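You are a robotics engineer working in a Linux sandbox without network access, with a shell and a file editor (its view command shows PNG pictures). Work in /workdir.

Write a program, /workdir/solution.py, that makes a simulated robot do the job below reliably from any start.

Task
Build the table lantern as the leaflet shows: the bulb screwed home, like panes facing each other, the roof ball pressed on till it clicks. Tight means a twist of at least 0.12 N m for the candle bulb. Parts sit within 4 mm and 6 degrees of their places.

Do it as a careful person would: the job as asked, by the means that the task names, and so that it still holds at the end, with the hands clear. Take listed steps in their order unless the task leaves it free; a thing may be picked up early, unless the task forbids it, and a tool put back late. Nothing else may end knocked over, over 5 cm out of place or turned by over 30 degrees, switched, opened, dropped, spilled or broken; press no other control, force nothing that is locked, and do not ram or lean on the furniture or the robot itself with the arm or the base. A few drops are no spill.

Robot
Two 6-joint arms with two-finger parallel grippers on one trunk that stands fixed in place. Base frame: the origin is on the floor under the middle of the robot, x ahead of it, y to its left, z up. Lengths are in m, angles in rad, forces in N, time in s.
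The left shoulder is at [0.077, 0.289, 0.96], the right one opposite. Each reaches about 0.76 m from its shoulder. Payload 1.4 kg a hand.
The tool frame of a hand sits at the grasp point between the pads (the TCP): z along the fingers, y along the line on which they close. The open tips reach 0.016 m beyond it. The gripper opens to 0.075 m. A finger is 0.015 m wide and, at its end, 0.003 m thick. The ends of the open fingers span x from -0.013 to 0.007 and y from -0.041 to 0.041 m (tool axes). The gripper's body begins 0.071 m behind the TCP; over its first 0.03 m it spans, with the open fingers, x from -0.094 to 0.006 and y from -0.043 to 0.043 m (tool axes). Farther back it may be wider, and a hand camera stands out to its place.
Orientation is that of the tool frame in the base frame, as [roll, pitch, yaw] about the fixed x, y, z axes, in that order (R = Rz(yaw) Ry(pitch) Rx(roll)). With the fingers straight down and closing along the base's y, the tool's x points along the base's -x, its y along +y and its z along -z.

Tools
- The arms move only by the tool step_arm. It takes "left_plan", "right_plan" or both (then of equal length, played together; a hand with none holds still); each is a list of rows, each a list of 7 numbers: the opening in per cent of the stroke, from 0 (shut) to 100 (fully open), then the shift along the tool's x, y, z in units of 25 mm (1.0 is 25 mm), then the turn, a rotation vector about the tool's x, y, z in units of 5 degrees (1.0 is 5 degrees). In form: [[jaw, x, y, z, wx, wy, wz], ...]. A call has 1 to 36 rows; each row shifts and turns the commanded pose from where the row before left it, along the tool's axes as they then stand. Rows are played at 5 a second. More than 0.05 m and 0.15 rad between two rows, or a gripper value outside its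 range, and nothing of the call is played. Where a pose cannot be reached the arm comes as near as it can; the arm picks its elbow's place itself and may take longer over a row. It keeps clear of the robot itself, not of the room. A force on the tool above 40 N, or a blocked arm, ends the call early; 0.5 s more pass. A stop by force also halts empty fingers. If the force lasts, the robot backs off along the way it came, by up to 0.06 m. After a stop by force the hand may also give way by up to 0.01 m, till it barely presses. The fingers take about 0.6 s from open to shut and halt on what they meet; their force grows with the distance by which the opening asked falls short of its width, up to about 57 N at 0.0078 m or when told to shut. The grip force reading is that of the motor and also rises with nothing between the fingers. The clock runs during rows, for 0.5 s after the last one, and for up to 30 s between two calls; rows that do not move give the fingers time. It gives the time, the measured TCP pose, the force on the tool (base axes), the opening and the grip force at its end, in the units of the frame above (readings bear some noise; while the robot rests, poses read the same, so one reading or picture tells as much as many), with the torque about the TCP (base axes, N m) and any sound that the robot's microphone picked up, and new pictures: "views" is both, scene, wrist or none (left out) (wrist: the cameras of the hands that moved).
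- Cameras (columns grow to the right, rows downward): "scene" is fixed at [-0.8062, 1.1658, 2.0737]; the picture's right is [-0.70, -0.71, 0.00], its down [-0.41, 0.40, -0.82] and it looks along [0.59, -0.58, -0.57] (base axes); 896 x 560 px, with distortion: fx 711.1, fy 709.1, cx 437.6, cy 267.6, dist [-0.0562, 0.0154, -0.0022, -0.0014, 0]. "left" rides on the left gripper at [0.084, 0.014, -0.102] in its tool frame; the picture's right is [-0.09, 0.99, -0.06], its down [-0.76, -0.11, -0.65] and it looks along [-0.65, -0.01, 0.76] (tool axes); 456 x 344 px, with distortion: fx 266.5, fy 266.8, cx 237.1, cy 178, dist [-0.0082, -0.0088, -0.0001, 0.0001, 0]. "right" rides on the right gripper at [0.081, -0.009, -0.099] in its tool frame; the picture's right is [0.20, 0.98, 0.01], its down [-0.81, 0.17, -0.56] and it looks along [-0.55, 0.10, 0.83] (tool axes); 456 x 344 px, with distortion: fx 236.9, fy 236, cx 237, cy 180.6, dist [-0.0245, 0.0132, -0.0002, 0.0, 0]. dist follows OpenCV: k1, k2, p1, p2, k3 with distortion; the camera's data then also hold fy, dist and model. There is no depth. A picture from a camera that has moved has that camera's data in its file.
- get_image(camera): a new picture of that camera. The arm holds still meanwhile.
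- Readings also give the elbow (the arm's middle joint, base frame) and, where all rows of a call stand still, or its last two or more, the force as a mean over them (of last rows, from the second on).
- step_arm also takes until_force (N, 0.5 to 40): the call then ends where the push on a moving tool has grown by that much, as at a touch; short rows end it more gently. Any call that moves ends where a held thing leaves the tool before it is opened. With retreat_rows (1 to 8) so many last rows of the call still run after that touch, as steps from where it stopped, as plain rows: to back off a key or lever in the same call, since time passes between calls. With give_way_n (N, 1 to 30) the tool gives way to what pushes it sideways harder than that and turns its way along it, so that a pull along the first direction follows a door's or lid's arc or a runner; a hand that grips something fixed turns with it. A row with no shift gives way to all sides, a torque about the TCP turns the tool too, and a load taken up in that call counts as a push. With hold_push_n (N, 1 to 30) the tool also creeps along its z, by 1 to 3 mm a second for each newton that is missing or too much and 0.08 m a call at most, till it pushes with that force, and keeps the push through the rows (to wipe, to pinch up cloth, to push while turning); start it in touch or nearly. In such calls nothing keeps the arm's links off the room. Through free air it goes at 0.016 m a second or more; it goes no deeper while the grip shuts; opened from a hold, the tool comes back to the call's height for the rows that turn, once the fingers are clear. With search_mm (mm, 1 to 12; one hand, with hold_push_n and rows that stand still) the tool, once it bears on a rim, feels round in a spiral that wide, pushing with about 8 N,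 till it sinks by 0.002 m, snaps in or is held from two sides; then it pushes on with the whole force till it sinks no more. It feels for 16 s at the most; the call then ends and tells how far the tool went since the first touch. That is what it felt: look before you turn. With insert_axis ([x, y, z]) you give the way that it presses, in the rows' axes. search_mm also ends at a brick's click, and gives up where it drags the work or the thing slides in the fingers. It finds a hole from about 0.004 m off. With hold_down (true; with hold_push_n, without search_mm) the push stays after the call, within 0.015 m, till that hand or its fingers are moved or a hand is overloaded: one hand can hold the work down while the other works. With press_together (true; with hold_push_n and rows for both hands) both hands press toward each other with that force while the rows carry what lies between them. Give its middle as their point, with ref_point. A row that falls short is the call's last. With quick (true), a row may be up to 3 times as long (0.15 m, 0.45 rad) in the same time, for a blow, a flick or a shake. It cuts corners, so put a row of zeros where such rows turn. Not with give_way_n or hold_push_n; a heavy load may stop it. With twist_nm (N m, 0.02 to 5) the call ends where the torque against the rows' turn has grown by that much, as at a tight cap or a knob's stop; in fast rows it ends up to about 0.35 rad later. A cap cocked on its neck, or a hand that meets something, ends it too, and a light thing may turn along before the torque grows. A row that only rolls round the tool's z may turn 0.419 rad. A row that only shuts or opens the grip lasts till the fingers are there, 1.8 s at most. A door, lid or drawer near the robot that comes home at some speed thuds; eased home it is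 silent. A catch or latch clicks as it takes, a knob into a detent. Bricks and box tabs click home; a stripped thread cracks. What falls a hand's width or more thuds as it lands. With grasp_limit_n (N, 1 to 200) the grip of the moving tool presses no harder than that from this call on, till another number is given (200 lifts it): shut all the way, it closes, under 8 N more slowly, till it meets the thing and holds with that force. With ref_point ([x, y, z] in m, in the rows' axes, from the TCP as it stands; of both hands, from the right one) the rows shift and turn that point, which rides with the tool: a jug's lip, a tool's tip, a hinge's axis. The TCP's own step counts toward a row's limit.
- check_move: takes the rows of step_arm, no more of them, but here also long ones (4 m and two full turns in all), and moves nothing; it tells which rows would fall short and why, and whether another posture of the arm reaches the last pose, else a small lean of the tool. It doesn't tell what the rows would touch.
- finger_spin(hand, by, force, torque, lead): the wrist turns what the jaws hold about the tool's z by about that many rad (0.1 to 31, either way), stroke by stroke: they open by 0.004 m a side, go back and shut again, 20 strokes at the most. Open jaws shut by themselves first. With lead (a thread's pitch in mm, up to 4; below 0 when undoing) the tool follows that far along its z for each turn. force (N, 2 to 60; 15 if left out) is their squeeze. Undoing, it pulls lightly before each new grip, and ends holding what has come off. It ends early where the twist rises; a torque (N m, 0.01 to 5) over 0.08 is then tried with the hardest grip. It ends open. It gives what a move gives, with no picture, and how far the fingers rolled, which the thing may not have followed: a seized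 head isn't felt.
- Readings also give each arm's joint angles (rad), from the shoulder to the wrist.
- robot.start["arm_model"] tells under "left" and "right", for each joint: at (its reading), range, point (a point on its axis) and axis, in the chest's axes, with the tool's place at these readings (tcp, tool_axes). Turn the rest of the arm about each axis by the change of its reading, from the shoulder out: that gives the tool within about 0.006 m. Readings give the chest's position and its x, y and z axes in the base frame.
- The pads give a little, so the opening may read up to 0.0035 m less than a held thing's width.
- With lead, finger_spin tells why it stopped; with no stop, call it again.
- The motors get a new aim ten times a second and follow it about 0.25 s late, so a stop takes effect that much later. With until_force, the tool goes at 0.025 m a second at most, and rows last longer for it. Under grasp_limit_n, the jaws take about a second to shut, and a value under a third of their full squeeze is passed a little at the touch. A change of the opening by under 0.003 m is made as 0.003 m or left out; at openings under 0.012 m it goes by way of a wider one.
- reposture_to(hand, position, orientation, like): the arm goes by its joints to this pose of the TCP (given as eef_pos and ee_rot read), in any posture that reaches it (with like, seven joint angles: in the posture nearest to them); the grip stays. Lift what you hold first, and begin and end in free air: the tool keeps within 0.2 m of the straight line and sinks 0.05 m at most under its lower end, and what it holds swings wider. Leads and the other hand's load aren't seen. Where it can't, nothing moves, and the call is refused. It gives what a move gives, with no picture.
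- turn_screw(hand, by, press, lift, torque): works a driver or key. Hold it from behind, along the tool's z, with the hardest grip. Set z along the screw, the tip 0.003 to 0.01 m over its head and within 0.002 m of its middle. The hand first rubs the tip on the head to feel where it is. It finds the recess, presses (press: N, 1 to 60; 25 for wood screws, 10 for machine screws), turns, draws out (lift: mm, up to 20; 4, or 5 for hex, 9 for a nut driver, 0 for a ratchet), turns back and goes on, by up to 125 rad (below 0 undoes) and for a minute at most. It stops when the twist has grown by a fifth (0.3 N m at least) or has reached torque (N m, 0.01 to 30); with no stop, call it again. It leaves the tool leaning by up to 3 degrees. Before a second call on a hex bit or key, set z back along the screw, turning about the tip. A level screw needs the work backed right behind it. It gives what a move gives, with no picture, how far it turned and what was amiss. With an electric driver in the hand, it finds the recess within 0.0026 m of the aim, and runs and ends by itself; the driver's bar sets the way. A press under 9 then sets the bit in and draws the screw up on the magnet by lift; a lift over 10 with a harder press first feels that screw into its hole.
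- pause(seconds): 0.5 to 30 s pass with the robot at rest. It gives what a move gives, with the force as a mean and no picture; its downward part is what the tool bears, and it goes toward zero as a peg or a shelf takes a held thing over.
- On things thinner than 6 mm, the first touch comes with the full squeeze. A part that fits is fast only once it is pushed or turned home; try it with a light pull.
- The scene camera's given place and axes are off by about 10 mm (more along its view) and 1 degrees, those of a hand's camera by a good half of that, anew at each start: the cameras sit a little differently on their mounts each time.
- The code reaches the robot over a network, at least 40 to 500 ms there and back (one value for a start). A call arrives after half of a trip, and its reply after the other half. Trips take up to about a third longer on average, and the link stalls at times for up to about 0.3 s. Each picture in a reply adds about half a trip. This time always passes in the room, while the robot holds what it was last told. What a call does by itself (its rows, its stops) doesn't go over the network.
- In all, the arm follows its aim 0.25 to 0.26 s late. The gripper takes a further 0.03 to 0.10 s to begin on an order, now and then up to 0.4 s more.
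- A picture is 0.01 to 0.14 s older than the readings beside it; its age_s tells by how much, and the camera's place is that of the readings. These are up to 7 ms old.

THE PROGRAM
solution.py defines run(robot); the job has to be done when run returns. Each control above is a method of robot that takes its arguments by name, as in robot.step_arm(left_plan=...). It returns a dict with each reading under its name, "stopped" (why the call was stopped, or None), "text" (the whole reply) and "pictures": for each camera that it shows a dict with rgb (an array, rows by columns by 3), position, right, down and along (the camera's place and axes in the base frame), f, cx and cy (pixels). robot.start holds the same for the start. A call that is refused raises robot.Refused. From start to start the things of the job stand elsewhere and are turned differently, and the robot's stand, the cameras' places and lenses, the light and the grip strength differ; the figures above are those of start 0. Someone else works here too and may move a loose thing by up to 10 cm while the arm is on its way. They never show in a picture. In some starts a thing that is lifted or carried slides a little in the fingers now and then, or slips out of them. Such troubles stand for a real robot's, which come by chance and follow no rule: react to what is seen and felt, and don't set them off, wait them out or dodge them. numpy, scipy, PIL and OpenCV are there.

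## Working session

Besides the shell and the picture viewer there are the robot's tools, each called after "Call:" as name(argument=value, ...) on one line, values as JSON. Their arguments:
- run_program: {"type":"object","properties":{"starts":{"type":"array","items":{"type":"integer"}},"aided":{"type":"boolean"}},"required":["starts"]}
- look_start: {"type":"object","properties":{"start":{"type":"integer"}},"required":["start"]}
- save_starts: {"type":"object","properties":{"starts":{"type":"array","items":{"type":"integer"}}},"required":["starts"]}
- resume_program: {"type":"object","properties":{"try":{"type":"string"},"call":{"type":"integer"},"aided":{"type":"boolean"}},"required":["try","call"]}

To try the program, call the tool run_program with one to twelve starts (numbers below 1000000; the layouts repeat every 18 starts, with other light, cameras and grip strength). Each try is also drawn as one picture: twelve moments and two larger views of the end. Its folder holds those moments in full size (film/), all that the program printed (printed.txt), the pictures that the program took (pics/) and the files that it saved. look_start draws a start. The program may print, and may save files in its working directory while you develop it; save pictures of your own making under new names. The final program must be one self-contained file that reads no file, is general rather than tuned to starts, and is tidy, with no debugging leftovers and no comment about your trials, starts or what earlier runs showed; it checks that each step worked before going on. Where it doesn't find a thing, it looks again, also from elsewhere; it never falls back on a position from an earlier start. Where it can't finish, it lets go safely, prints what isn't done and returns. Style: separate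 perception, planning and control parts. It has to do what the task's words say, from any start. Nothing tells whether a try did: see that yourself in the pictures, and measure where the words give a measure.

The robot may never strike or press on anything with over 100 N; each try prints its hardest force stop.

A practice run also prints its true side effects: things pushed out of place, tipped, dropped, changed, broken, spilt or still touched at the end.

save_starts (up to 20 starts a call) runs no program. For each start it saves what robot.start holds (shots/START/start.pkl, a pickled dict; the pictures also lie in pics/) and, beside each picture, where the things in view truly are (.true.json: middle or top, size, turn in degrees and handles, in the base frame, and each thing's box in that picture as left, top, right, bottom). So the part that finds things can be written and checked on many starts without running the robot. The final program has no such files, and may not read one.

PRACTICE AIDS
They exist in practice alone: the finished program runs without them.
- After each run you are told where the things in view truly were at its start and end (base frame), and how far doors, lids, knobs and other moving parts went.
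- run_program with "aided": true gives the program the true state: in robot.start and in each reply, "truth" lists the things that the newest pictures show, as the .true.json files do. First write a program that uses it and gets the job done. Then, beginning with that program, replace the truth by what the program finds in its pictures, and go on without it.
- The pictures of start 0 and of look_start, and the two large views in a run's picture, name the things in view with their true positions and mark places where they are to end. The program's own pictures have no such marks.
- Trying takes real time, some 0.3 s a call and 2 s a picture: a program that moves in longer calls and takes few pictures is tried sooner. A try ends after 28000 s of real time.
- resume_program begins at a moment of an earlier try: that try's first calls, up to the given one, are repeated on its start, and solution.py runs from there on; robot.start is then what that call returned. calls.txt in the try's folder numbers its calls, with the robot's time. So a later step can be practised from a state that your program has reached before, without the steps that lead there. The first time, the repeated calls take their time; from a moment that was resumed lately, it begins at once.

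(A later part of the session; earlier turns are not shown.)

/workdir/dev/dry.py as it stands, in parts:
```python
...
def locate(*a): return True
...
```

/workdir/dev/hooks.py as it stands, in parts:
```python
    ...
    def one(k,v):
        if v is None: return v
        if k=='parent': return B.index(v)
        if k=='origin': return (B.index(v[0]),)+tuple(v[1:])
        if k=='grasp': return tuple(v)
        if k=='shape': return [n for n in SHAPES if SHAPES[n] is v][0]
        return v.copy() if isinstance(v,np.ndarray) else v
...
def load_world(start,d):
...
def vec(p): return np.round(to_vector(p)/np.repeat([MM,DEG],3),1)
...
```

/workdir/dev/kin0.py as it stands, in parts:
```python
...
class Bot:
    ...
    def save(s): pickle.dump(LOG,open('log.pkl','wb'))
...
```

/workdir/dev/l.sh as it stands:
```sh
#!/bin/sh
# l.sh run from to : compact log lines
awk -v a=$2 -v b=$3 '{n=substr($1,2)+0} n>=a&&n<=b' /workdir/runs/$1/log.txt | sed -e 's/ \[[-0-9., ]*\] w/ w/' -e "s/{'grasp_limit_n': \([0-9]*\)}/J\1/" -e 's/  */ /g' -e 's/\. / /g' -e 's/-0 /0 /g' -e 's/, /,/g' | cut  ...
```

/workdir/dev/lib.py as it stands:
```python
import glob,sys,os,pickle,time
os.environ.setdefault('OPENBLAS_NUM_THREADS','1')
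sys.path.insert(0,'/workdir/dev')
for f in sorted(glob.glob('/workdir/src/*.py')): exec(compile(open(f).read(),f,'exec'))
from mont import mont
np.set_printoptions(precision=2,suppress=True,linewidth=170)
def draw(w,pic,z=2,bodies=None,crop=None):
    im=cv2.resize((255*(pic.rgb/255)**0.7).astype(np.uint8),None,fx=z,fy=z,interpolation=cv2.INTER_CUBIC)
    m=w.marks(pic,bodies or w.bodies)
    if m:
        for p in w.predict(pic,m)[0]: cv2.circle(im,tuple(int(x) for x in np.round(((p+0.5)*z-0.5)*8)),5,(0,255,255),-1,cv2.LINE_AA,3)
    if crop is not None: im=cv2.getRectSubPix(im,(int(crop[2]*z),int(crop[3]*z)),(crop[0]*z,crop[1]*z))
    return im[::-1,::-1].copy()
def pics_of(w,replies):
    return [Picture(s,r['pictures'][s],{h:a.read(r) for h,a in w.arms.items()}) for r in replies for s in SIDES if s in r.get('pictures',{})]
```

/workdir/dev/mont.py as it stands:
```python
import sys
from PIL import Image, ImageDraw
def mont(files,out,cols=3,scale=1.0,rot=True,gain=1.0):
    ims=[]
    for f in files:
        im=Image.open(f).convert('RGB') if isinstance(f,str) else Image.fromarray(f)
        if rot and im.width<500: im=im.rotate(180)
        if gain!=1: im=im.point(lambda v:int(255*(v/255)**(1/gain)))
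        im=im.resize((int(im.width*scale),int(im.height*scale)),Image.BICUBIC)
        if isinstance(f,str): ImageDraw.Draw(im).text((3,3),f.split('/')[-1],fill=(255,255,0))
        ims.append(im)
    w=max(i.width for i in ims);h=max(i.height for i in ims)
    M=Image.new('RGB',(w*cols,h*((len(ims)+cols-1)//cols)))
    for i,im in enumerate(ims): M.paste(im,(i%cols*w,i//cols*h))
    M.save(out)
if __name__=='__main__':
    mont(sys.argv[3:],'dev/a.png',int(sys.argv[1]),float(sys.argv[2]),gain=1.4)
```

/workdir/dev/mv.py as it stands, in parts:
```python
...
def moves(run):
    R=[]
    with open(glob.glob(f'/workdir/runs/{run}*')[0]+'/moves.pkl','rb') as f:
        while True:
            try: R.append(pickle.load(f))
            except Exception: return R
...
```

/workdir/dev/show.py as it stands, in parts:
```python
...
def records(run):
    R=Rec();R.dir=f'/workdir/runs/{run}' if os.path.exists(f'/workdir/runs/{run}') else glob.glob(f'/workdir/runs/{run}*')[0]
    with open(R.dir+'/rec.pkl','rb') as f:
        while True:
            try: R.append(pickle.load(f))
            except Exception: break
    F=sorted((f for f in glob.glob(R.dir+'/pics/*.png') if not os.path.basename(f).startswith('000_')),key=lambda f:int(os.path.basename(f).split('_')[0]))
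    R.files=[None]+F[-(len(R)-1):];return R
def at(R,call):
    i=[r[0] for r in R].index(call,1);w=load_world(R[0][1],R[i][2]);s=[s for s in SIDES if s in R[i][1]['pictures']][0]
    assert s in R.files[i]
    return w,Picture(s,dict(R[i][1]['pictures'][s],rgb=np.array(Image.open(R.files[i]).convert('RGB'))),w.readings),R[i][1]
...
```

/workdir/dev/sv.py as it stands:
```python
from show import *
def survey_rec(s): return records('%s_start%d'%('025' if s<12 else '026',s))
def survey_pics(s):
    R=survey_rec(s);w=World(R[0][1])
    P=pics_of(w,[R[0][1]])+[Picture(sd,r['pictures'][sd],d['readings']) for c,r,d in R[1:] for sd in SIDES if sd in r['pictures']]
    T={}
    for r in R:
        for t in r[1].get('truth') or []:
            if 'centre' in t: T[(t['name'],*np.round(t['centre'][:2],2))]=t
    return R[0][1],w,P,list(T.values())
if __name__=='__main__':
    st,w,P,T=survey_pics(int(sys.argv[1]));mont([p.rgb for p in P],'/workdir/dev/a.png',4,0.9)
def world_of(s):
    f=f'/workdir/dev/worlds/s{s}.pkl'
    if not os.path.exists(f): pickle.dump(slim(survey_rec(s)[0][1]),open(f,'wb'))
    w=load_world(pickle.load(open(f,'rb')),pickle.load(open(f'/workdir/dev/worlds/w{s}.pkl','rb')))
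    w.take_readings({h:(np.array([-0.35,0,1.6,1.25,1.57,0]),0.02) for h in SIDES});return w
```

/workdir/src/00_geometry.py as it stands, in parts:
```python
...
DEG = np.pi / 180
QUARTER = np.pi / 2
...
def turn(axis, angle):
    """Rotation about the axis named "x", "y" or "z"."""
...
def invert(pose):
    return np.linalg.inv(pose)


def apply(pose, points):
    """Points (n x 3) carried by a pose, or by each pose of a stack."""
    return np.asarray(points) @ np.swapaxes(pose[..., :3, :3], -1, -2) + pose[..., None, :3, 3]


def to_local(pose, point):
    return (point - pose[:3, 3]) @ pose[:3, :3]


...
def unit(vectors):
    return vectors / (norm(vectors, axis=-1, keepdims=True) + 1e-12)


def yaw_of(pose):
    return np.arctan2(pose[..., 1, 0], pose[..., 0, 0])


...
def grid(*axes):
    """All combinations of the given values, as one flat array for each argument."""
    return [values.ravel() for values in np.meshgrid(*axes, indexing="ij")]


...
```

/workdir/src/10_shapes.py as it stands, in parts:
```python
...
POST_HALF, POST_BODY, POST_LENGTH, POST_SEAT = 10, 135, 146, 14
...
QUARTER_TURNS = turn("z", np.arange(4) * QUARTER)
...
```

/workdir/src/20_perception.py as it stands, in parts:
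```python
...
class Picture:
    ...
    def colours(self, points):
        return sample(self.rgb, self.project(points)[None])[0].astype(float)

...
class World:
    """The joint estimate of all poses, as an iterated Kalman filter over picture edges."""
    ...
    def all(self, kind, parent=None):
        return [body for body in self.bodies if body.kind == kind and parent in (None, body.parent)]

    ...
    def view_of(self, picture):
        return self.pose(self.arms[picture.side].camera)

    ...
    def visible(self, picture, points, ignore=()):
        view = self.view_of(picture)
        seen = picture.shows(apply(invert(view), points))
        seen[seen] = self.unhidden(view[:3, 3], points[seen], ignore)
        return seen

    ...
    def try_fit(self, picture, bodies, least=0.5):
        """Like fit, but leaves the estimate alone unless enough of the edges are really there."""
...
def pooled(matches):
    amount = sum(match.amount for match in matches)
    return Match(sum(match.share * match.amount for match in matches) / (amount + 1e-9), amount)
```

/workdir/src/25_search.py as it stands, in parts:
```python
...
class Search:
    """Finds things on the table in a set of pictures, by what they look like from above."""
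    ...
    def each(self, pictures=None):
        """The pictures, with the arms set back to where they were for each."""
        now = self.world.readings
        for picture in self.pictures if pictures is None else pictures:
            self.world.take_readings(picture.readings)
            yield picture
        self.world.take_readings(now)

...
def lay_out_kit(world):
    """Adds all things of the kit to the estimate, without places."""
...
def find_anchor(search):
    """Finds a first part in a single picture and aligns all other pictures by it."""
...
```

View /workdir/dev/a.png

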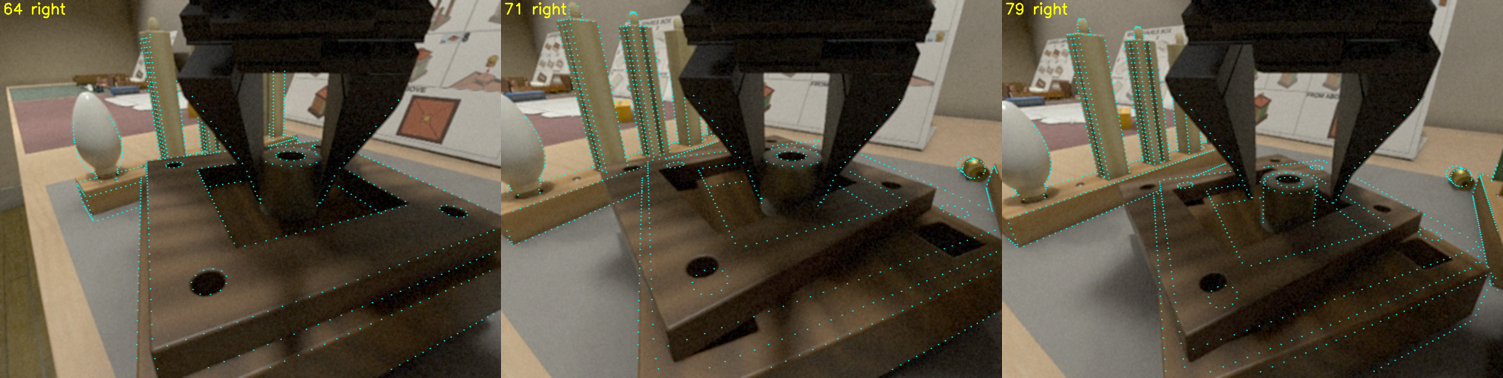

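```bash
cd /workdir; python dev/sum.py 028 12; grep choose runs/028_start12/log.txt | head -22 | cut -c1-170;  W=130 dev/l.sh 028_start12 336 352; W=130 dev/l.sh 028_start12 384 392
```

```text
start12 |0@0 {45: not all of kit was found} {89: not all of kit was found} {133: not all of kit was found} {177: not all of kit was found} {221: not all of kit was found} {265: not all of kit was found} |1@309 frR35 >pl plR0 >ta {352: plinth does not sit where it should} LOST:plinth@354 plR1 <391: stopped in row 6 (right hand): the held thing left the tool; the comma> {392: plinth slipped out of fingers} LOST:plinth@394 {444: plinth was not found} plR1 >ta frR30 LOST:plinth@482 >ta {485: something has been moved where frame is to g} |2@494 buL21 >plx1 buR1 {524: right arm cannot get to its goal} buR1 {524: right arm cannot get to its goal} buR1 {524: right arm cannot get to its goal} buR1 {524: right arm cannot get to its goal} buR1 {524: right arm cannot get to its goal} buR1 {524: right arm cannot get to its goal} buR1 {524: right arm cannot get to its goal} |14@524 >ta {532: frame does not sit where it should} END@533
[23] choose frame 1.00 -> 50.5 [412.4 -44.2 739.8   0.    0.   52.2]
[23] choose plinth 0.40 0.30 -> 0 [  0.    0.  733.3   0.    0.1   0. ]
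[23] choose roof 0.77 -> 128.1 [ 225.2 -112.   735.6   -0.     0.1   28.6]
[23] choose post rack 0.72 0.55 0.46 0.35 -> 177.9 [622.4 -23.1 734.9  -0.1   0.  -61. ]
[23] choose pane rack 0.13 0.18 0.28 -> 343.0 [ 328.  -258.7  739.     0.     0.2  119.2]
[45] choose plinth 0.49 -> 0 [  0.    0.  737.3  -0.    0.1   0. ]
[67] choose plinth 0.50 -> 0 [  0.    0.  737.9  -0.    0.1   0. ]
[89] choose plinth 0.46 -> 0 [  0.    0.  738.2  -0.    0.1   0. ]
[111] choose plinth 0.48 -> 0 [  0.    0.  738.3  -0.    0.1   0. ]
[133] choose plinth 0.52 -> 0 [  0.    0.  738.7  -0.    0.1   0. ]
[155] choose plinth 0.52 -> 0 [  0.    0.  738.9  -0.    0.1   0. ]
[177] choose plinth 0.52 -> 0 [  0.    0.  739.2   0.    0.2   0. ]
[199] choose plinth 0.50 -> 0 [  0.    0.  739.4   0.    0.2  -0. ]
[221] choose plinth 0.56 -> 0 [  0.    0.  739.5   0.    0.2  -0. ]
[243] choose plinth 0.53 -> 0 [  0.    0.  739.6   0.    0.2  -0. ]
[265] choose plinth 0.51 -> 0 [  0.    0.  739.6   0.1   0.2  -0. ]
[287] choose plinth 0.54 -> 0 [  0.    0.  739.8   0.1   0.2  -0. ]
[309] choose plinth 0.60 -> 122.2 [ 534.7 -239.4  737.2    0.1    0.2   35.7]
[309] choose ball 0.52 0.62 0.59 0.51 0.45 0.37 0.53 0.33 0.40 0.38 0.32 0.53 0.30 -> 30.5 [ 421.2 -325.1  742.9  -26.2   83.9   28.3]
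[358] choose plinth 0.31 -> 0 [400.7 -58.3 735.2   0.5   0.3  75. ]
[382] choose plinth 0.58 -> 195.6 [410.9 -60.3 736.2   0.6   0.2  93. ]
[398] choose plinth 0.36 -> 0 [411.7 -60.2 736.1   0.6   0.2  93. ]
[336]  r 5 t1092 [ 532.4 -221.8 819.8] [-1.9,-0.5,1.1] w48.0 0.1
[337]  r 5 t1094 [ 533.4 -223.7 821.6] [-3.7,0.6,-1.9] w48.0 0.0
[338]  r 5 t1096 [ 535.1 -222.1 789.7] [-1.6,-0.2,1.0] w48.0 0.1
[339] look r scen 0.70/121 plinth 0.77/433 d[ 0 -0.1 0 0 0 0 ]
[339] grasp err [-0.5 0.1 0.1 -0.1 0 0 ] TRUTH [0.536,-0.225,0.762] est-true [ -4 -10 2.] yaw 126.0 tilt 0
[340]  r 3 J200 t1098 [ 535.6 -222.1 788.7] [6.2,2.6,2.9] w30.1 51.1
[341]  r 7 t1100 [ 536.1 -221.2 790.4] [-2.2,-1.1,-5.9] w30.1 51.2
[342]  r 6 t1102 [ 534.6 -222.2 791.5] [-5.2,-1.0,-10.6] w30.1 50.8
[343]  r 6 t1104 [ 534.4 -221.2 792.1] [2.8,-0.3,-11.9] w30.1 51.0
[344]  r 6 t1105 [ 532.7 -221.3 795.5] [3.2,0.1,-10.7] w30.1 51.4
[345] look r scen 0.63/209 plinth 0.82/394 d[-0.2 -0.2 0.2 0.2 0 -0.1]
[345] in hand [ 0.8 -0.1 -1.4 -0.1 -0.3 0.1]
[345] PLACE plinth on table [402.8 -61.4 735.5 0.5 0.2 75 ]
[346]  r 28 t1112 [400.3 -46.2 806.7] [-0.1,0.4,-8.8] w30.1 51.1
[347] look r scen 0.78/138 plinth 0.21/393 d[-0.1 -0.1 0.1 0 0 0 ]
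[347] in hand [ 0.8 -0.1 -1.5 -0.1 -0.3 0.1]
[348]  r 7 t1115 [400.9 -48.5 792 ] [-1.5,-0.6,-6.7] w30.1 51.2
[348] lowered [ 1.6 0.5 1.7 0 -0.4 0.1]
[349]  r 7 t1117 [399.3 -47.1 790.6] [2.6,3.0,0.3] w30.1 51.6
[350]  r 3 J200 t1119 [399.5 -47.4 790.6] [0.0,-0.1,-0.4] w42.2 0.1
[351]  r 5 t1121 [398.3 -49.5 817.3] [-1.5,-1.0,-1.1] w42.2 0.0
[352] look r scen 0.82/175 plinth 0.25/431 d[0 0 0 0 0 0.]
[352] SITS plinth False [ 2.4 2.8 0 0 0 0 ] TRUTH [0.4,-0.052,0.762] est-true [ 1 -6 3.] yaw 166.0 tilt 0
[352] SETBACK the plinth does not sit where it should
[384]  r 19 t1236 [410 -49.8 824 ] [-1.1,-1.8,0.5] w47.7 0.0
[385] look r scen 0.75/177 plinth 0.62/408 d[ 0.1 -0.7 0 0 0 0 ]
[386]  r 5 t1238 [410.9 -47.5 791.8] [0.3,0.0,1.2] w47.7 0.1
[387] look r scen 0.78/110 plinth 0.53/427 d[ 0 -0.1 0 0 0 0 ]
[388]  r 5 t1241 [410 -48.7 789.6] [-0.4,-0.6,2.3] w47.7 0.0
[388] grasp err [0 0 -1.1 0 0 0.1] TRUTH [0.4,-0.052,0.762] est-true [12 -8 4.] yaw 166.0 tilt 0
[389]  r 3 J200 t1242 [408.9 -50.9 789.4] [-0.6,-1.7,2.9] w29.5 51.1
[390]  r 7 t1244 [409.4 -51.1 790.7] [2.6,0.9,-4.8] w29.1 49.7
[391]  r 6 t1246 [417 -48.7 821.8] [0.3,-0.4,-1.4] w0.0 39.4 !!stopped in row 6 (right hand): the held thing left the tool; the co
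[392]  r 4 t1248 [417.6 -49.6 821.5] [0.6,0.0,-0.1] w0.0 39.3
[392] SETBACK the plinth slipped out of the fingers
```

```bash
cd /workdir/dev; python - <<'E'
from show import *
R=records('028_start12');print([r[0] for r in R][:24])
E
python show.py 028_start12 3 0.55 14r 16r 20r 345 347 387
```

```text
[0, 3, 5, 7, 9, 11, 14, 16, 18, 20, 22, 25, 27, 29, 31, 33, 36, 38, 40, 42, 44, 47, 49, 51]
```

View /workdir/dev/a.png

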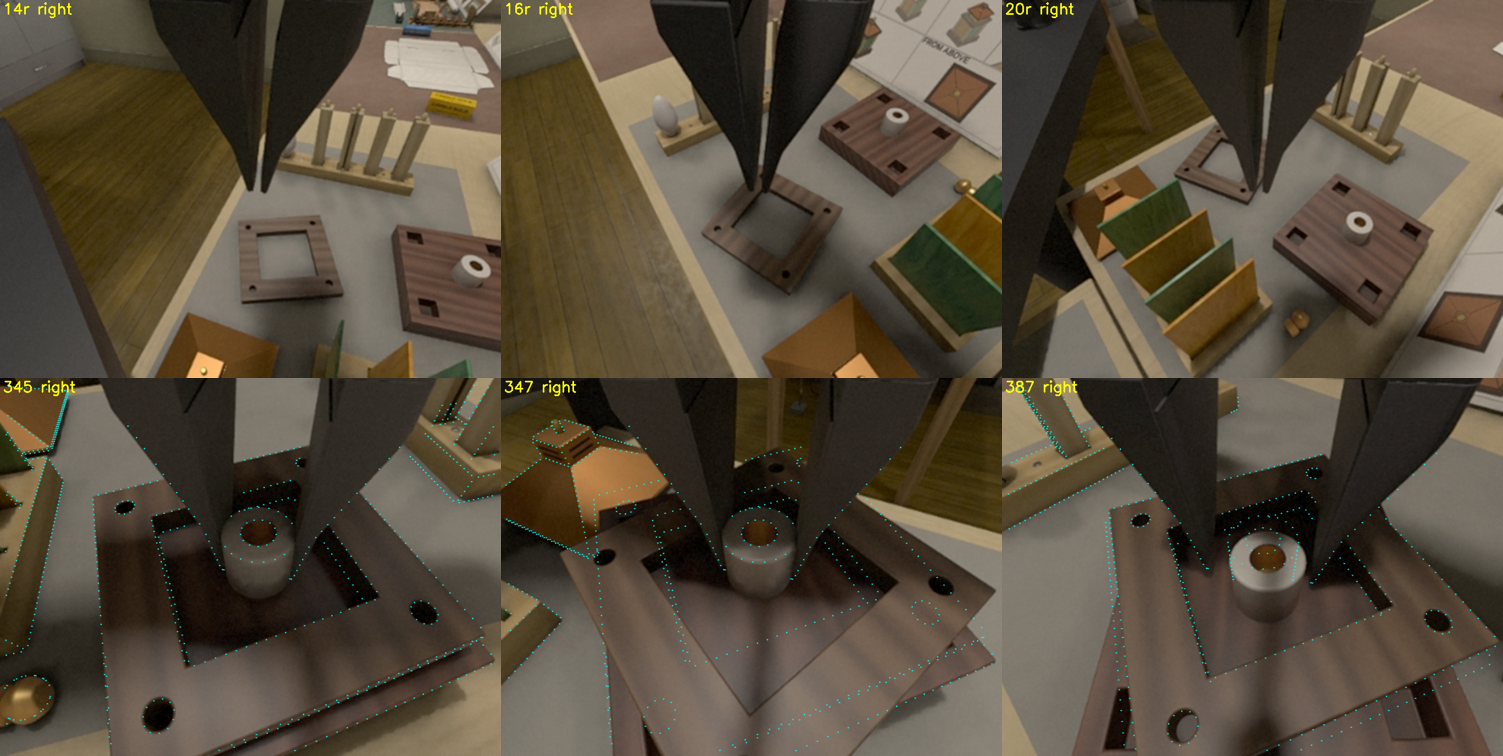

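```bash
cd /workdir/dev; grep -h "scale\|est-true" ../runs/028_start12/log.txt | cut -c1-200 | head -5; grep -h "look" ../runs/028_start12/log.txt | sed -n '11,30p' | cut -c1-40 | tr '\n' ' '; python - <<'E'
from show import *
R=records('028_start12');print([r[0] for r in R if 275<r[0]<340])
w,p,r=at(R,20)
for t in r['truth']:
    if t['name'] in('lantern plinth','top frame','copper roof'): print({k:t[k] for k in t if k not in('box','boxes')})
E
python show.py 028_start12 2 0.8 313 335
```

```text
[309] scale 0.994 [ 1.8  -1.36 -0.69 -2.29  0.59  1.34] [-2.25 -1.36  0.33  0.67 -2.51 -0.05] ['amber', 'green', 'amber', 'green']
[321] grasp err [ 0.4 -1.5  0.4  0.1  0.  -0.1] TRUTH [0.398, -0.041, 0.738] est-true [ 1. -7.  4.] yaw -36.0 tilt 0
[332] SITS frame True [-1.9  2.6  0.  -0.1  0.4  0.4] TRUTH [0.533, -0.224, 0.77] est-true [-4. -9.  2.] yaw -53.0 tilt 0
[339] grasp err [-0.5  0.1  0.1 -0.1  0.  -0. ] TRUTH [0.536, -0.225, 0.762] est-true [ -4. -10.   2.] yaw 126.0 tilt 0
[352] SITS plinth False [ 2.4  2.8  0.  -0.  -0.   0. ] TRUTH [0.4, -0.052, 0.762] est-true [ 1. -6.  3.] yaw 166.0 tilt 0
[25] look l scen 0.88/449 [27] look l scen 0.87/796 [29] look l scen 0.90/331 [31] look l scen 0.88/315 [33] look l scen 0.82/267 [36] look r scen 0.39/470 [38] look r scen 0.56/449 [40] look r scen 0.57/294 [42] look r scen 0.60/805 [44] look r scen 0.68/471 [47] look l scen 0.86/612 [49] look l scen 0.93/286 [51] look l scen 0.88/358 [53] look l scen 0.83/203 [55] look l scen 0.60/35 [58] look r scen 0.54/464 [60] look r scen 0.45/364 [62] look r scen 0.59/467 [64] look r scen 0.66/562 [66] look r scen 0.21/44 [278, 280, 282, 284, 286, 289, 291, 293, 295, 297, 300, 302, 304, 306, 308, 312, 317, 325, 327, 332, 335, 339]
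{'name': 'lantern plinth', 'centre': [0.536, -0.225, 0.762], 'size': [0.147, 0.147, 0.06], 'yaw': 126.0, 'tilt': 0, 'foot_top_z': [0.732, 0.792]}
{'name': 'top frame', 'centre': [0.398, -0.041, 0.738], 'size': [0.135, 0.135, 0.013], 'yaw': -36.0, 'tilt': 0, 'foot_top_z': [0.732, 0.745]}
{'name': 'copper roof', 'centre': [0.222, -0.104, 0.763], 'size': [0.121, 0.121, 0.062], 'yaw': -149.0, 'tilt': 0, 'foot_top_z': [0.732, 0.794]}Traceback (most recent call last):
  File "/workdir/dev/show.py", line 30, in <module>
    c,*rest=a.split(':');raw=c[-1]=='r';w,p,r=(at if c[-1]=='b' else after_at)(R,int(c.rstrip('rb')))
                                              ~~~~~~~~~~~~~~~~~~~~~~~~~~~~~~~~^^^^^^^^^^^^^^^^^^^^^^^
  File "/workdir/dev/show.py", line 19, in after_at
    w,p,r=at(R,call)
          ~~^^^^^^^^
  File "/workdir/dev/show.py", line 15, in at
    i=[r[0] for r in R].index(call,1);w=load_world(R[0][1],R[i][2]);s=[s for s in SIDES if s in R[i][1]['pictures']][0]
ValueError: 313 is not in list
```

```bash
cd /workdir/dev; cat t10.py; cat lib.py | head -40; python show.py 028_start12 2 0.8 295 312
```

```text
from sv import *
LOG=[]
_fit=Search.fit
def fit(self,bodies,*a):
    m=_fit(self,bodies,*a)
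    if bodies[0].kind=='pane rack': LOG.append('%.2f'%m[0])
    return m
Search.fit=fit
def L(): 
    s=' '.join(LOG);LOG.clear();return s
for s in sys.argv[1:]:
    t0=time.time()
    if s.isdigit():
        st,w,P,T=survey_pics(int(s));P=[P[i] for i in (2,3,9,10,8,15,13,6,4,11,5,12,7,14,0,1)]
    else:
        R=records(s);w=World(R[0][1]);P=[at(R,r[0])[1] for r in R[1:11]];P=[p for a in zip(P[:5],P[5:]) for p in a];T=list({(t['name'],*t['centre'][:2]):t for r in R[1:11] for t in r[1]['truth'] if 'centre' in t}.values())
    S=Search(w,P)
    for p in S.each(): w.try_fit(p,w.arms[p.side].fingers)
    lay_out_kit(w);ok=find_large_things(S);l=L();refine_kit(S);L()
    ball=w.one('ball');locate(S,ball)
    tp=np.array([t['centre'] for t in T if t['name']=='lantern pane']);e=[]
    for b in w.all('pane'):
        c=w.pose_on(b,shift(z=58))[:3,3];e.append((c-tp[norm(tp-c,axis=1).argmin()])@w.pose(b.parent)[:3,0]*1e3)
    print(s,ok,'%.0fs'%(time.time()-t0),l,np.round(e),[round(yaw_of(b.local)/QUARTER)%4 for b in w.all('post')])
    if s.isdigit(): pickle.dump(dump_world(w),open(f'/workdir/dev/worlds/w{s}.pkl','wb'))
import glob,sys,os,pickle,time
os.environ.setdefault('OPENBLAS_NUM_THREADS','1')
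sys.path.insert(0,'/workdir/dev')
for f in sorted(glob.glob('/workdir/src/*.py')): exec(compile(open(f).read(),f,'exec'))
from mont import mont
np.set_printoptions(precision=2,suppress=True,linewidth=170)
def draw(w,pic,z=2,bodies=None,crop=None):
    im=cv2.resize((255*(pic.rgb/255)**0.7).astype(np.uint8),None,fx=z,fy=z,interpolation=cv2.INTER_CUBIC)
    m=w.marks(pic,bodies or w.bodies)
    if m:
        for p in w.predict(pic,m)[0]: cv2.circle(im,tuple(int(x) for x in np.round(((p+0.5)*z-0.5)*8)),5,(0,255,255),-1,cv2.LINE_AA,3)
    if crop is not None: im=cv2.getRectSubPix(im,(int(crop[2]*z),int(crop[3]*z)),(crop[0]*z,crop[1]*z))
    return im[::-1,::-1].copy()
def pics_of(w,replies):
    return [Picture(s,r['pictures'][s],{h:a.read(r) for h,a in w.arms.items()}) for r in replies for s in SIDES if s in r.get('pictures',{})]
```

View /workdir/dev/a.png

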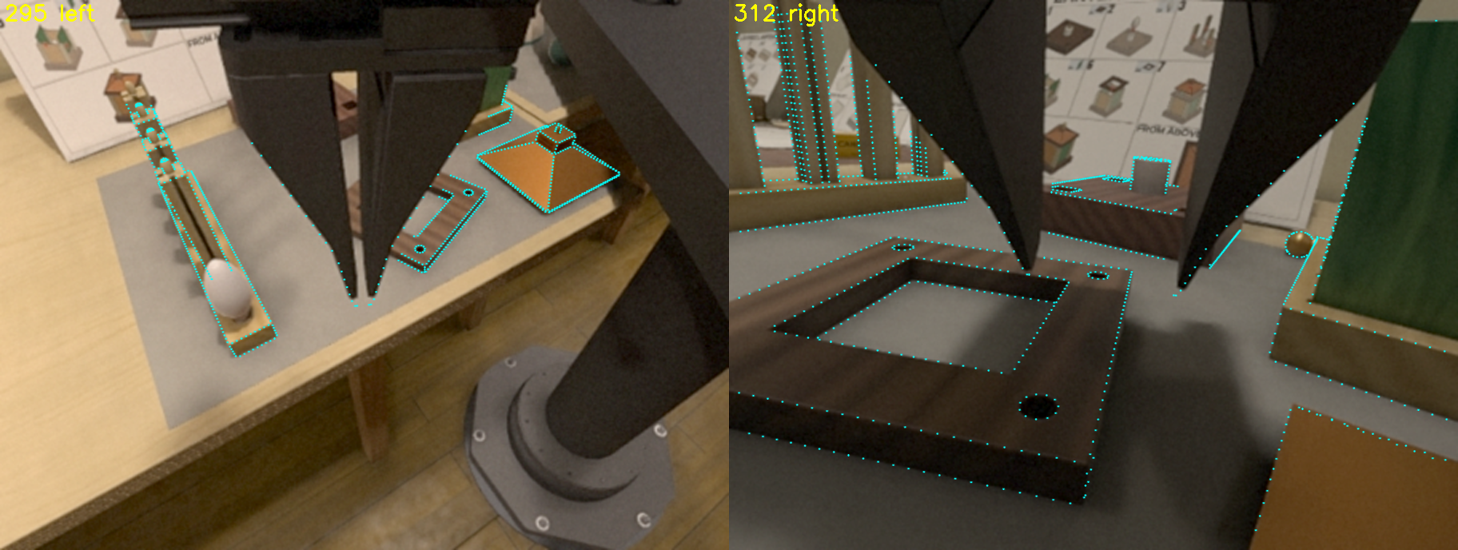

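```bash
cd /workdir/dev; cat > t11.py <<'E'
from sv import *
_tf=World.try_fit
def tf(self,p,bodies,least=0.5):
    m=_tf(self,p,bodies,least)
    if V: print('   ',P.index(p),p.side[0],bodies[0].kind,'%.2f/%d'%pooled(m.values()),'s%.3f z%.1f'%(self.scale*1e3,self.table.local[2,3]*1e3),np.round(self.arms[p.side].errors[0]/DEG,1),vec(invert(C0[p.side])@self.arms[p.side].camera.local))
    return m
World.try_fit=tf
R=records(sys.argv[1]);w=World(R[0][1]);P=[at(R,r[0])[1] for r in R[1:11]];P=[p for a in zip(P[:5],P[5:]) for p in a]
C0={s:a.camera.local for s,a in w.arms.items()}
we=at(R,R[-1][0])[0]
for s,a in we.arms.items(): print(s,np.round(a.errors[0]/DEG,1),vec(invert(C0[s])@a.camera.local),we.scale,we.table.local[2,3])
S=Search(w,P);V=1
for p in S.each(): w.try_fit(p,w.arms[p.side].fingers)
lay_out_kit(w);find_anchor(S)
locate(S,w.one('plinth'))
E
python t11.py 028_start12
```

```text
left [ 1.8 -1.4  0.2 -3.1  0.5  1.2] [-1.8  2.3 -6.9 -0.   0.  -0.3] 0.0009910173831095465 0.7397730421628126
right [-2.3 -0.9  0.7  0.2 -2.6 -0.6] [-4.1  0.8  9.7 -0.2  0.5 -0.1] 0.0009910173831095465 0.7397730421628126
    0 l finger+ 0.92/48 s1.000 z740.0 [0. 0. 0. 0. 0. 0.] [-1.2  2.   3.7  0.  -0.1 -0.1]
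    1 r finger+ 0.75/47 s1.000 z740.0 [0. 0. 0. 0. 0. 0.] [-2.9  1.3  1.2  0.  -0.1 -0. ]
    2 l finger+ 0.94/48 s1.000 z740.0 [0. 0. 0. 0. 0. 0.] [-1.1  2.1  6.   0.1 -0.1 -0.1]
    3 r finger+ 0.72/47 s1.000 z740.0 [0. 0. 0. 0. 0. 0.] [-2.9  1.3  2.3  0.  -0.1 -0. ]
    4 l finger+ 0.90/49 s1.000 z740.0 [0. 0. 0. 0. 0. 0.] [-1.   2.1  7.9  0.2 -0.1 -0.1]
    5 r finger+ 0.74/48 s1.000 z740.0 [0. 0. 0. 0. 0. 0.] [-2.9  1.3  3.3  0.  -0.1 -0. ]
    6 l finger+ 0.94/49 s1.000 z740.0 [0. 0. 0. 0. 0. 0.] [-0.9  2.1  9.4  0.2 -0.1 -0.1]
    7 r finger+ 0.74/48 s1.000 z740.0 [0. 0. 0. 0. 0. 0.] [-3.   1.4  4.3  0.1 -0.   0. ]
    8 l finger+ 0.82/49 s1.000 z740.0 [0. 0. 0. 0. 0. 0.] [-0.9  2.1 10.3  0.2 -0.1 -0.2]
    9 r finger+ 0.67/48 s1.000 z740.0 [0. 0. 0. 0. 0. 0.] [-3.   1.4  4.8  0.1 -0.   0. ]
    0 l frame 1.00/116 s0.957 z739.9 [ 0.  -0.4 -0.2 -3.8  0.2 -0.4] [-0.9  2.   9.6  0.1 -0.1 -0.1]
    2 l frame 0.94/146 s0.969 z736.6 [ 0.1 -0.7 -0.3 -3.7  0.6 -0.1] [-0.9  2.   9.3  0.2 -0.1 -0.2]
    3 r frame 0.60/132 s0.968 z736.6 [-0.2 -0.2 -0.2 -1.8  1.1  0.4] [-2.9  1.4  4.7  0.1 -0.1  0. ]
    1 r frame 0.45/125 s0.968 z736.6 [-0.2 -0.2 -0.2 -1.8  1.1  0.4] [-2.9  1.4  4.7  0.1 -0.1  0. ]
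    5 r frame 0.69/116 s0.992 z728.8 [-0.4 -0.9 -0.6  0.8  0.3  0.5] [-3.3  1.2 10.  -0.1  0.1  0.1]
    4 l frame 0.97/118 s0.995 z728.5 [ 0.5 -0.7 -0.1 -3.7 -0.2  0.1] [-0.9  2.2  5.7  0.2 -0.2 -0.1]
    0 l frame 0.66/116 s0.994 z729.3 [ 0.5 -0.8 -0.  -3.7 -0.2  0.2] [-0.9  2.2  5.3  0.2 -0.2 -0.1]
    6 l frame 0.98/58 s0.991 z731.1 [ 0.6 -0.9  0.  -3.5 -0.3  0.6] [-1.1  2.2  4.9  0.2 -0.1 -0.2]
    7 r frame 0.95/54 s0.988 z733.3 [-0.4 -1.  -0.6  1.4 -0.2  0.9] [-2.8  1.   6.  -0.2 -0.2  0.1]
    7 r plinth 0.51/187 s0.990 z732.8 [-0.3 -0.9 -0.6  1.4 -0.1  1.1] [-2.8  0.9  6.4 -0.2 -0.1  0.1]
    5 r plinth 0.35/147 s0.990 z732.8 [-0.3 -0.9 -0.6  1.4 -0.1  1.1] [-2.8  0.9  6.4 -0.2 -0.1  0.1]
    9 r plinth 0.31/190 s0.990 z732.8 [-0.3 -0.9 -0.6  1.4 -0.1  1.1] [-2.8  0.9  6.4 -0.2 -0.1  0.1]
    3 r plinth 0.41/153 s0.988 z733.4 [-0.4 -0.8 -0.5  1.3 -0.3  0.9] [-2.9  0.9  6.2 -0.2 -0.1  0.1]
    0 l plinth 0.37/190 s0.988 z733.3 [ 1.1 -1.1  0.  -3.3 -0.5  0.3] [-1.2  2.2  4.9  0.2 -0.  -0.2]
    7 r plinth 0.28/165 s0.988 z733.3 [-0.4 -1.  -0.6  1.4 -0.2  0.9] [-2.8  1.   6.  -0.2 -0.2  0.1]
    6 l plinth 0.32/130 s0.988 z733.3 [ 1.1 -1.1  0.  -3.3 -0.5  0.3] [-1.2  2.2  4.9  0.2 -0.  -0.2]
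    5 r plinth 0.18/121 s0.988 z733.3 [-0.4 -1.  -0.6  1.4 -0.2  0.9] [-2.8  1.   6.  -0.2 -0.2  0.1]
```

```bash
cd /workdir/dev; cat > t12.py <<'E'
from show import *
E=[];C=[];F=[]
for d in sorted(glob.glob('/workdir/runs/%s_*'%sys.argv[1])):
    f=max(glob.glob(d+'/ck*.pkl'),key=lambda f:int(f.split('ck')[-1][:-4]));c=pickle.load(open(f,'rb'));w0=World(c['start']);w=load_world(c['start'],c['world'])
    for s,a in w.arms.items(): E.append(a.errors[0]/DEG);F.append(a.errors[1]/DEG);C.append(vec(invert(w0.arms[s].camera.local)@a.camera.local))
    print(d[-7:],*[np.round(x,1) for x in (E[-2],E[-1],C[-2][:3],C[-1][:3])])
for X in (E,F,C): print(np.mean(X,0),np.std(X,0))
E
python t12.py 028
```

```text
_start0 [-2.   0.5  0.2  1.7 -1.1 -3.3] [ 1.4  0.   0.1 -2.3 -0.8 -4. ] [-2.2  2.6  4. ] [ 3.3 -0.  -1.6]
_start1 [-2.2 -0.8  1.1  1.8 -2.3 -2.7] [ 0.1 -0.5  0.4 -0.3 -2.7  3.4] [ -3.4   3.3 -14.8] [-3.6 -2.7  8.7]
start10 [ 0.5 -0.2 -0.4  4.1  1.3 -2. ] [ 0.1 -1.   0.3  3.8  1.   2.7] [-7.1  2.5  5.9] [ 0.8 -0.3  6.5]
start12 [ 1.8 -1.4  0.2 -3.1  0.5  1.2] [-2.3 -0.9  0.7  0.2 -2.6 -0.6] [-1.8  2.3 -6.9] [-4.1  0.8  9.7]
_start2 [-0.1  0.   0.3  1.1 -0.2  2.3] [ 0.8 -0.2  0.5  0.8  2.2 -2.2] [-1.  -0.9  4.4] [6.  6.2 0.2]
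_start3 [ 0.5 -0.1 -0.2 -1.7  1.   0.4] [-0.2 -0.1  0.  -2.1 -0.1 -1.3] [-4.3  0.7 -5.8] [ 8.   1.8 -5.9]
_start4 [ 0.2  0.2 -0.   0.3  0.9 -0.5] [ 0.1 -0.4  0.8 -0.9 -0.1 -0.8] [-0.8 -1.1 -6.4] [-1.6 -1.4 12. ]
_start5 [-1.9  0.   0.5  1.   0.6 -2.7] [ 1.6 -0.1  0.1 -2.9  0.1  3.8] [ 4.1  4.6 -0.3] [ 3.5  1.5 10.1]
_start6 [-0.  -0.1 -0.   0.6 -1.6  2.4] [-0.4 -0.6  0.6  1.3  1.  -2.2] [ 5.6  0.1 13.5] [-4.4 -0.  -0.4]
_start7 [ 0.9 -0.5  0.3  0.4 -0.7  1.9] [-0.8 -0.1  0.   3.3  1.6  0.3] [-6.3  4.8 -9.6] [ 0.6 -3.3 14.2]
_start8 [-1.  -0.5  1.2  1.6 -0.3  1.4] [ 0.5 -0.4  0.2  0.  -0.3 -0.5] [ 1.8 -0.7 -1.8] [-3.4 -3.6  0.2]
_start9 [ 0.9 -0.3  0.4 -2.3  0.5 -0.5] [ 0.3 -0.6  0.3 -0.6  2.1 -1.3] [-4.2 -0.9 10.2] [  4.1   1.4 -13.9]
[-0.05 -0.33  0.32  0.24 -0.   -0.21] [1.12 0.4  0.36 1.95 1.34 2.15]
[0.   1.56 0.06 4.89 3.85 2.  ] [0.   0.46 0.33 1.52 1.65 0.02]
[-0.43  0.74  1.34 -0.13  0.01 -0.11] [4.08 2.45 8.27 0.24 0.36 0.33]
```

```bash
cd /workdir/dev; cat > t13.py <<'E'
from show import *
D=[]
for d in sorted(glob.glob('/workdir/runs/028_*')):
    R=records(d.split('/')[-1]);A={}
    with open(R.dir+'/aft.pkl','rb') as f:
        while True:
            try: c,x=pickle.load(f)
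            except Exception: break
            A[c]=x
    for r in R[11:]:
        if r[0]>330: break
        w,p,_=at(R,r[0]);x=A.get(r[0])
        if x is None: continue
        x['cov']=np.zeros_like(w.covariance);w=load_world(R[0][1],x);view=w.view_of(p)
        for post,q in zip(w.all('post'),[3,0,2,3]):
            if post.parent.kind!='post rack' or post.parent.lost: continue
            now=round(yaw_of(post.local)/QUARTER)
            for face,pose in enumerate(w.pose(post)@turn('z',(q-now)*QUARTER)@QUARTER_TURNS):
                z,y=grid(np.linspace(25,130,22),np.arange(-8,9))
                pts=apply(pose,np.c_[0*y+POST_HALF,y,z]*w.scale);seen=w.visible(p,pts).reshape(22,-1).all(1)
                if seen.sum()>=5:
                    eye=to_local(pose,view[:3,3])-(0,0,.08);c=unit(eye[:2])[0]
                    sh=np.log(p.colours(apply(invert(view),pts)).mean(1)+5).reshape(22,-1)[seen]
                    D.append((face>=2,0.02*p.focal[0]*c/norm(eye),c,int(d.split('start')[1]),r[0],*np.median(sh-sh.mean(1,keepdims=True),0)))
np.save('grooves.npy',np.array(D))
E
python t13.py; python - <<'E'
import numpy as np
D=np.load('/workdir/dev/grooves.npy');P=D[:,5:];np.set_printoptions(precision=2,suppress=True,linewidth=150)
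old=(P[:,2]+P[:,14])/2-P[:,8]
new=np.max([np.minimum(P[:,:8+k-2].max(1),P[:,8+k+3:].max(1))-P[:,8+k] for k in range(-3,4)],0)
for name,s in(('old',old),('new',new)):
  for lo,hi in((3,5),(5,7),(7,9),(9,12),(12,16),(16,99)):
    m=(D[:,1]>lo)&(D[:,1]<=hi);print(name,lo,hi,*[f'{(m&(D[:,0]==g)).sum()} {np.quantile(s[m&(D[:,0]==g)],[0,.03,.5,.97,1])}' for g in(0,1)])
E
```

```text
old 3 5 104 [-0.08 -0.07  0.05  0.22  0.24] 96 [-0.16 -0.07  0.24  0.59  0.63]
old 5 7 108 [-0.11 -0.09 -0.01  0.12  0.19] 61 [-0.04 -0.03  0.36  0.87  0.93]
old 7 9 141 [-0.14 -0.12 -0.03  0.05  0.06] 151 [-0.12 -0.01  0.56  1.11  1.39]
old 9 12 297 [-0.11 -0.1  -0.03  0.05  0.11] 169 [-0.05  0.01  0.92  1.33  1.48]
old 12 16 162 [-0.12 -0.1  -0.03  0.05  0.1 ] 175 [0.04 0.44 0.89 1.66 1.7 ]
old 16 99 236 [-0.11 -0.09 -0.02  0.11  0.16] 275 [0.   0.34 1.1  1.71 1.89]
new 3 5 104 [-0.11 -0.04  0.01  0.15  0.18] 96 [-0.18 -0.16  0.22  0.55  0.64]
new 5 7 108 [-0.04 -0.03  0.01  0.19  0.21] 61 [-0.03 -0.01  0.37  0.89  1.05]
new 7 9 141 [-0.07 -0.03  0.    0.1   0.11] 151 [-0.04  0.02  0.61  1.15  1.35]
new 9 12 297 [-0.05 -0.03  0.03  0.12  0.16] 169 [-0.03 -0.01  0.97  1.35  1.49]
new 12 16 162 [-0.05 -0.04 -0.    0.07  0.13] 175 [0.05 0.45 0.96 1.63 1.82]
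new 16 99 236 [-0.05 -0.04  0.02  0.14  0.17] 275 [0.   0.38 1.25 1.82 1.98]
```

```bash
cd /workdir/dev; python - <<'E'
import numpy as np
D=np.load('/workdir/dev/grooves.npy');P=D[:,5:];np.set_printoptions(precision=1,suppress=True,linewidth=190)
old=(P[:,2]+P[:,14])/2-P[:,8]
for r in D[(D[:,0]==1)&(D[:,1]>9)&(old<0.25)]: print(r[1:5],(r[5:]*10).round().astype(int))
E
```

```text
[  9.3   0.2   0.  250. ] [ 0  1  1  0  1  0  0  0  0  0  0  0  0  0  0  0 -1]
[ 11.4   1.    1.  197. ] [ 2  2  1 -3 -8 -9 -6 -2  2  2  2  2  2  2  3  4  5]
[10.8  1.  12.  53. ] [ 0  0  0  0  0  0  0  0  0  0  0  0  0  0  0 -1 -1]
[10.9  1.  12.  97. ] [ 0  0  0  0  0  0  0  0  0  0  0  0  0  0  0 -1 -1]
[ 10.9   1.   12.  141. ] [ 0  0  0  0  0  0  0  0  0  0  0  0  0  0  0 -1 -1]
[ 10.8   1.   12.  185. ] [ 0  1  1  1  1  1  1  0  0  0  0  0  0 -1 -1 -2 -2]
[ 10.9   1.   12.  229. ] [ 1  1  1  1  1  0  0  0  0  0  0  0  0  0 -1 -1 -2]
[ 10.9   1.   12.  273. ] [ 1  1  1  1  1  0  0  0  0  0  0  0  0  0  0 -1 -1]
[11.6  0.3  3.  93. ] [ 0  0  0  0  0 -1 -1 -1 -1  0  0  0  0  1  1  0  0]
[17.2  0.3  3.  95. ] [ 1  0  0  0  0 -1 -1 -1 -1 -1  0  0  0  1  1  1  1]
[ 13.4   0.3   3.  100. ] [ 0  0  0  0  0  0 -1  0  0  0  0  0  1  0  1  1  1]
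[ 12.1   0.2   4.  103. ] [1 1 0 0 0 0 0 0 0 0 0 0 0 0 0 0 0]
[  9.9   0.2   4.  108. ] [ 0  0  0  0  0  0  0  0  0  0  0  0  0  0  0 -1 -1]
[20.8  0.5  6.  98. ] [ 1  1  0  0  0 -1 -2 -2 -2 -1  0  1  1  1  1  1  1]
[ 15.4   0.3   6.  178. ] [ 0  0  0  0  0  0  0  0 -1 -1 -1 -1  0  0  0  1  1]
[ 13.1   0.4   6.  186. ] [ 1  1  1  1  0  0 -1 -1 -1 -1 -1  0  0  0  1  1  1]
[  9.9   0.3   6.  238. ] [1 1 1 0 0 0 0 0 0 0 0 0 0 0 0 0 0]
[ 18.4   0.4   6.  242. ] [ 0  1  1  1  1  1  0 -1 -2 -2 -2 -1  0  0  1  0  1]
[ 14.7   0.4   6.  250. ] [ 1  1  1  1  1  1  0 -1 -2 -2 -1 -1  0  0  1  1  1]
[10.2  0.3  8.  81. ] [ 1  1  0  0  0  0  0 -1  0  0 -1  0  0  0  0  1  1]
[25.6  0.9  8.  81. ] [0 0 0 0 0 0 0 0 0 0 0 0 0 0 0 0 0]
[32.   0.9  8.  83. ] [0 0 0 0 0 0 0 0 0 0 0 0 0 0 0 0 0]
[29.4  0.9  8.  90. ] [0 0 0 0 0 0 0 0 0 0 0 0 0 0 0 0 0]
[ 10.9   0.3   8.  215. ] [0 0 0 0 0 0 0 0 0 0 0 0 0 0 0 0 0]
[ 10.1   0.3   8.  223. ] [0 0 0 0 0 0 0 0 0 0 0 0 0 0 1 1 0]
```

```bash
cd /workdir; python - <<'E'
import glob,re
for d in sorted(glob.glob('runs/028_*')):
    on=False;out=[]
    for l in open(d+'/log.txt'):
        if '] scale' in l: sc=float(l.split()[2])
        if 'REACH plinth' in l: on=1;tilt=l.split('tilt')[1].split()[0]
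        if on==1 and 'grasp_limit' in l: on=2
        if on and 'SITS' in l: break
        m=re.search(r't\d+ \[(.*?)\] \[(.*?)\]',l)
        if on==2 and m:
            z=float(m.group(1).split()[2]);z0=z if not out else z0
            out.append('%d/%d'%(z-z0,-float(m.group(2).split(',')[2])))
    print(d[-7:],sc,tilt,*out)
E
W=170 dev/l.sh 028_start0 91 91; grep -h "out of reach\|would meet" runs/028_*/log.txt | sed 's/.*!!//' | cut -c1-400
```

```text
_start0 0.955 0 0/-2 2/8 4/10 6/12 10/12 60/11 20/7 1/5 0/0 0/0 28/1
_start1 1.011 0 0/-1 1/6 4/11 7/12 5/11 18/11 4/7 3/3 2/2 2/0 34/1
start10 0.966 30 0/-1 3/6 5/11 7/11 9/11 24/12 16/9 12/9 -4/6 -5/2 -5/0 19/1
start12 0.994 0 0/-2 1/5 2/10 3/11 6/10 18/8 3/6 1/0 1/0 28/1
_start2 0.994 20 0/0 2/6 3/12 9/11 8/12 158/11 19/9 14/13 17/14 20/14 4/3 3/0 3/0 33/1
_start3 1.069 30 0/-1 1/6 3/12 3/15 3/14 46/15 14/12 17/14 2/7 0/0 0/1 30/1
_start4 1.035 20 0/0 2/8 3/11 4/13 8/15 57/13 16/9 18/12 1/6 0/0 0/0 31/0
_start5 0.932 0 0/0 0/5 4/11 5/10 6/11 19/7 0/4 0/0 0/0 30/2
_start6 1.025 0 0/0 2/8 3/11 5/13 6/14 28/14 21/10 5/8 4/3 4/0 36/0
_start7 0.985 20 0/-1 1/7 3/11 6/12 11/12 20/9 1/7 1/1 1/0 29/2
_start8 1.011 0 0/-1 1/5 3/14 4/12 5/14 56/13 18/9 0/3 0/0 0/0 30/2
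_start9 1.064 30 0/0 1/4 2/11 3/10 3/10 19/11 11/13 12/14 2/5 2/4 5/13 12/10 13/13 12/14 15/14 2/5 0/-1 0/0 19/1
[91]  l 8 t278 [221.7 165.5 818.7] [-1.1,0.4,2.7] w50.2 0.0 !!left hand out of reach,approached as far as the arm can: row 5 (row 5: the arm would meet the robot's body; 
left hand out of reach, approached as far as the arm can: row 5 (row 5: the arm would meet the robot's body; short by 0.004 m and 0.0 rad)
left hand out of reach, approached as far as the arm can: row 1 (row 1: the arm can't take that pose from this posture; short by 0.0 m and 0.052 rad)
left hand out of reach, approached as far as the arm can: row 22 (row 22: the arm would meet the other arm; short by 0.009 m and 0.017 rad)
```

```bash
cd /workdir/dev; python - <<'E'
import pickle,glob,numpy as np
for d in sorted(glob.glob('/workdir/runs/028_*')):
    out=[];prev=None;txt=''
    with open(d+'/moves.pkl','rb') as f:
        while True:
            try: c,n,k,r,a=pickle.load(f)
            except Exception: break
            if 'twist_nm' in k:
                s='left' if 'left_plan' in k else 'right'
                out.append('%d%s'%(np.degrees(r[s+'_joint angles'][6]-prev[s+'_joint angles'][6]),'*(%.2f)'%r[s+'_wrist_torque'][2] if r['stopped'] else ''));txt=r['stopped'] or txt
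            prev=r
    print(d[-7:],*out)
    if txt: T=txt
print(T)
E
grep -h "heard" ../runs/*/log.txt | sed 's/.*!!heard/heard/' | sort | uniq -c
```

```text
_start0 -127 -127 -127 -127 -127 -127 -38*(-0.06) -14*(-0.08)
_start1 126 126 126 127 126 96*(-0.04) 13*(0.00)
start10 -127 -128 -127 -128 -127 -127 -42*(-0.08) -72*(0.08)
start12
_start2 127 127 127 127 128 127 127 26*(-0.10) 0*(-0.04)
_start3
_start4 -128 -127 -127 -127 -127 -77*(-0.06) 0*(-0.10)
_start5 127 126 126 126 127 127 86*(-0.08) 0*(0.06)
_start6 -127 -128 -127 -127 -128 -128 -34*(-0.02) -6*(-0.09)
_start7 128 127 127 127 127 128 46*(0.05) 13*(-0.02)
_start8 125 125 125 125 125 125 116*(0.01) 6*(-0.04)
_start9
stopped in row 4 (right hand): the torque grew by the amount asked; the commanded pose is now the measured one
      6 heard: snap
```

```bash
cd /workdir; ls runs/028_start10 | grep -v ck; W=150 dev/l.sh 028_start10 170 184; cd dev; python show.py 028_start10 3 0.5 175 181 184
```

```text
aft.pkl
calls.txt
film
film.png
log.txt
moves.pkl
pics
printed.txt
rec.pkl
solution.py
[170]  l 3 J10 t518 [410.3 56.3 828.7] [2.5,-2.3,0.0] w32.4 13.9
[171]  l 33 {'twist_nm': 0.2} t523 [409 53.6 826 ] [2.9,-1.0,1.1] w31.8 10.7 !!stopped in row 13 (left hand): the torque grew by the amount asked; the
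[172]  l 3 J200 t525 [408.1 53.9 824.6] [3.3,-2.2,0.1] w46.8 0.1
[173]  l 12 t528 [406.9 56.7 823.6] [3.4,-2.9,-0.9] w46.8 0.1
[174] look l scen 0.98/144 plinth 0.88/252 d[ 0.1 0 0 0 0 0 ]
[175]  l 5 t530 [406.7 56.9 825.1] [0.3,-0.8,-1.7] w46.8 0.1
[176]  l 5 t532 [409.3 56.8 827.6] [-2.0,0.4,-2.3] w46.8 0.0
[177]  l 3 J10 t534 [410.1 56.8 827.9] [3.2,-2.2,0.7] w32.7 10.0
[178]  l 33 {'twist_nm': 0.2} t541 [418.1 40.6 826.6] [-1.9,0.8,-1.4] w18.0 2.0 !!stopped in row 19 (left hand): the held thing left the tool; the com
[179]  l 3 J200 t542 [420.9 38.9 826.2] [1.4,-0.6,-0.2] w46.8 0.1
[180]  l 20 t547 [409.1 55.8 825.6] [3.9,-2.2,-0.3] w46.8 0.2
[181] look l scen 0.98/156 plinth 0.87/247 d[0 0 0 0 0 0.]
[182]  l 3 J200 t549 [408.9 55.8 825.5] [3.8,-2.1,-1.5] w43.8 0.1
[183]  l 8 t551 [409.6 56 886.5] [0.2,0.4,-1.7] w43.8 0.1
[184] look l scen 0.94/487 bulb 1.00/30 d[-0.1 0 -0.7 0 -0.3 0 ]
[184] STEP 3 post 1 cpu 48
[184] REACH post left cost 0.7 [ 0 0 104.5 -119.3 119.3 15.7] tilt 15 w 19.4Traceback (most recent call last):
  File "/workdir/dev/show.py", line 30, in <module>
    c,*rest=a.split(':');raw=c[-1]=='r';w,p,r=(at if c[-1]=='b' else after_at)(R,int(c.rstrip('rb')))
                                              ~~~~~~~~~~~~~~~~~~~~~~~~~~~~~~~~^^^^^^^^^^^^^^^^^^^^^^^
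  File "/workdir/dev/show.py", line 19, in after_at
    w,p,r=at(R,call)
          ~~^^^^^^^^
  File "/workdir/dev/show.py", line 15, in at
    i=[r[0] for r in R].index(call,1);w=load_world(R[0][1],R[i][2]);s=[s for s in SIDES if s in R[i][1]['pictures']][0]
ValueError: 175 is not in list
```

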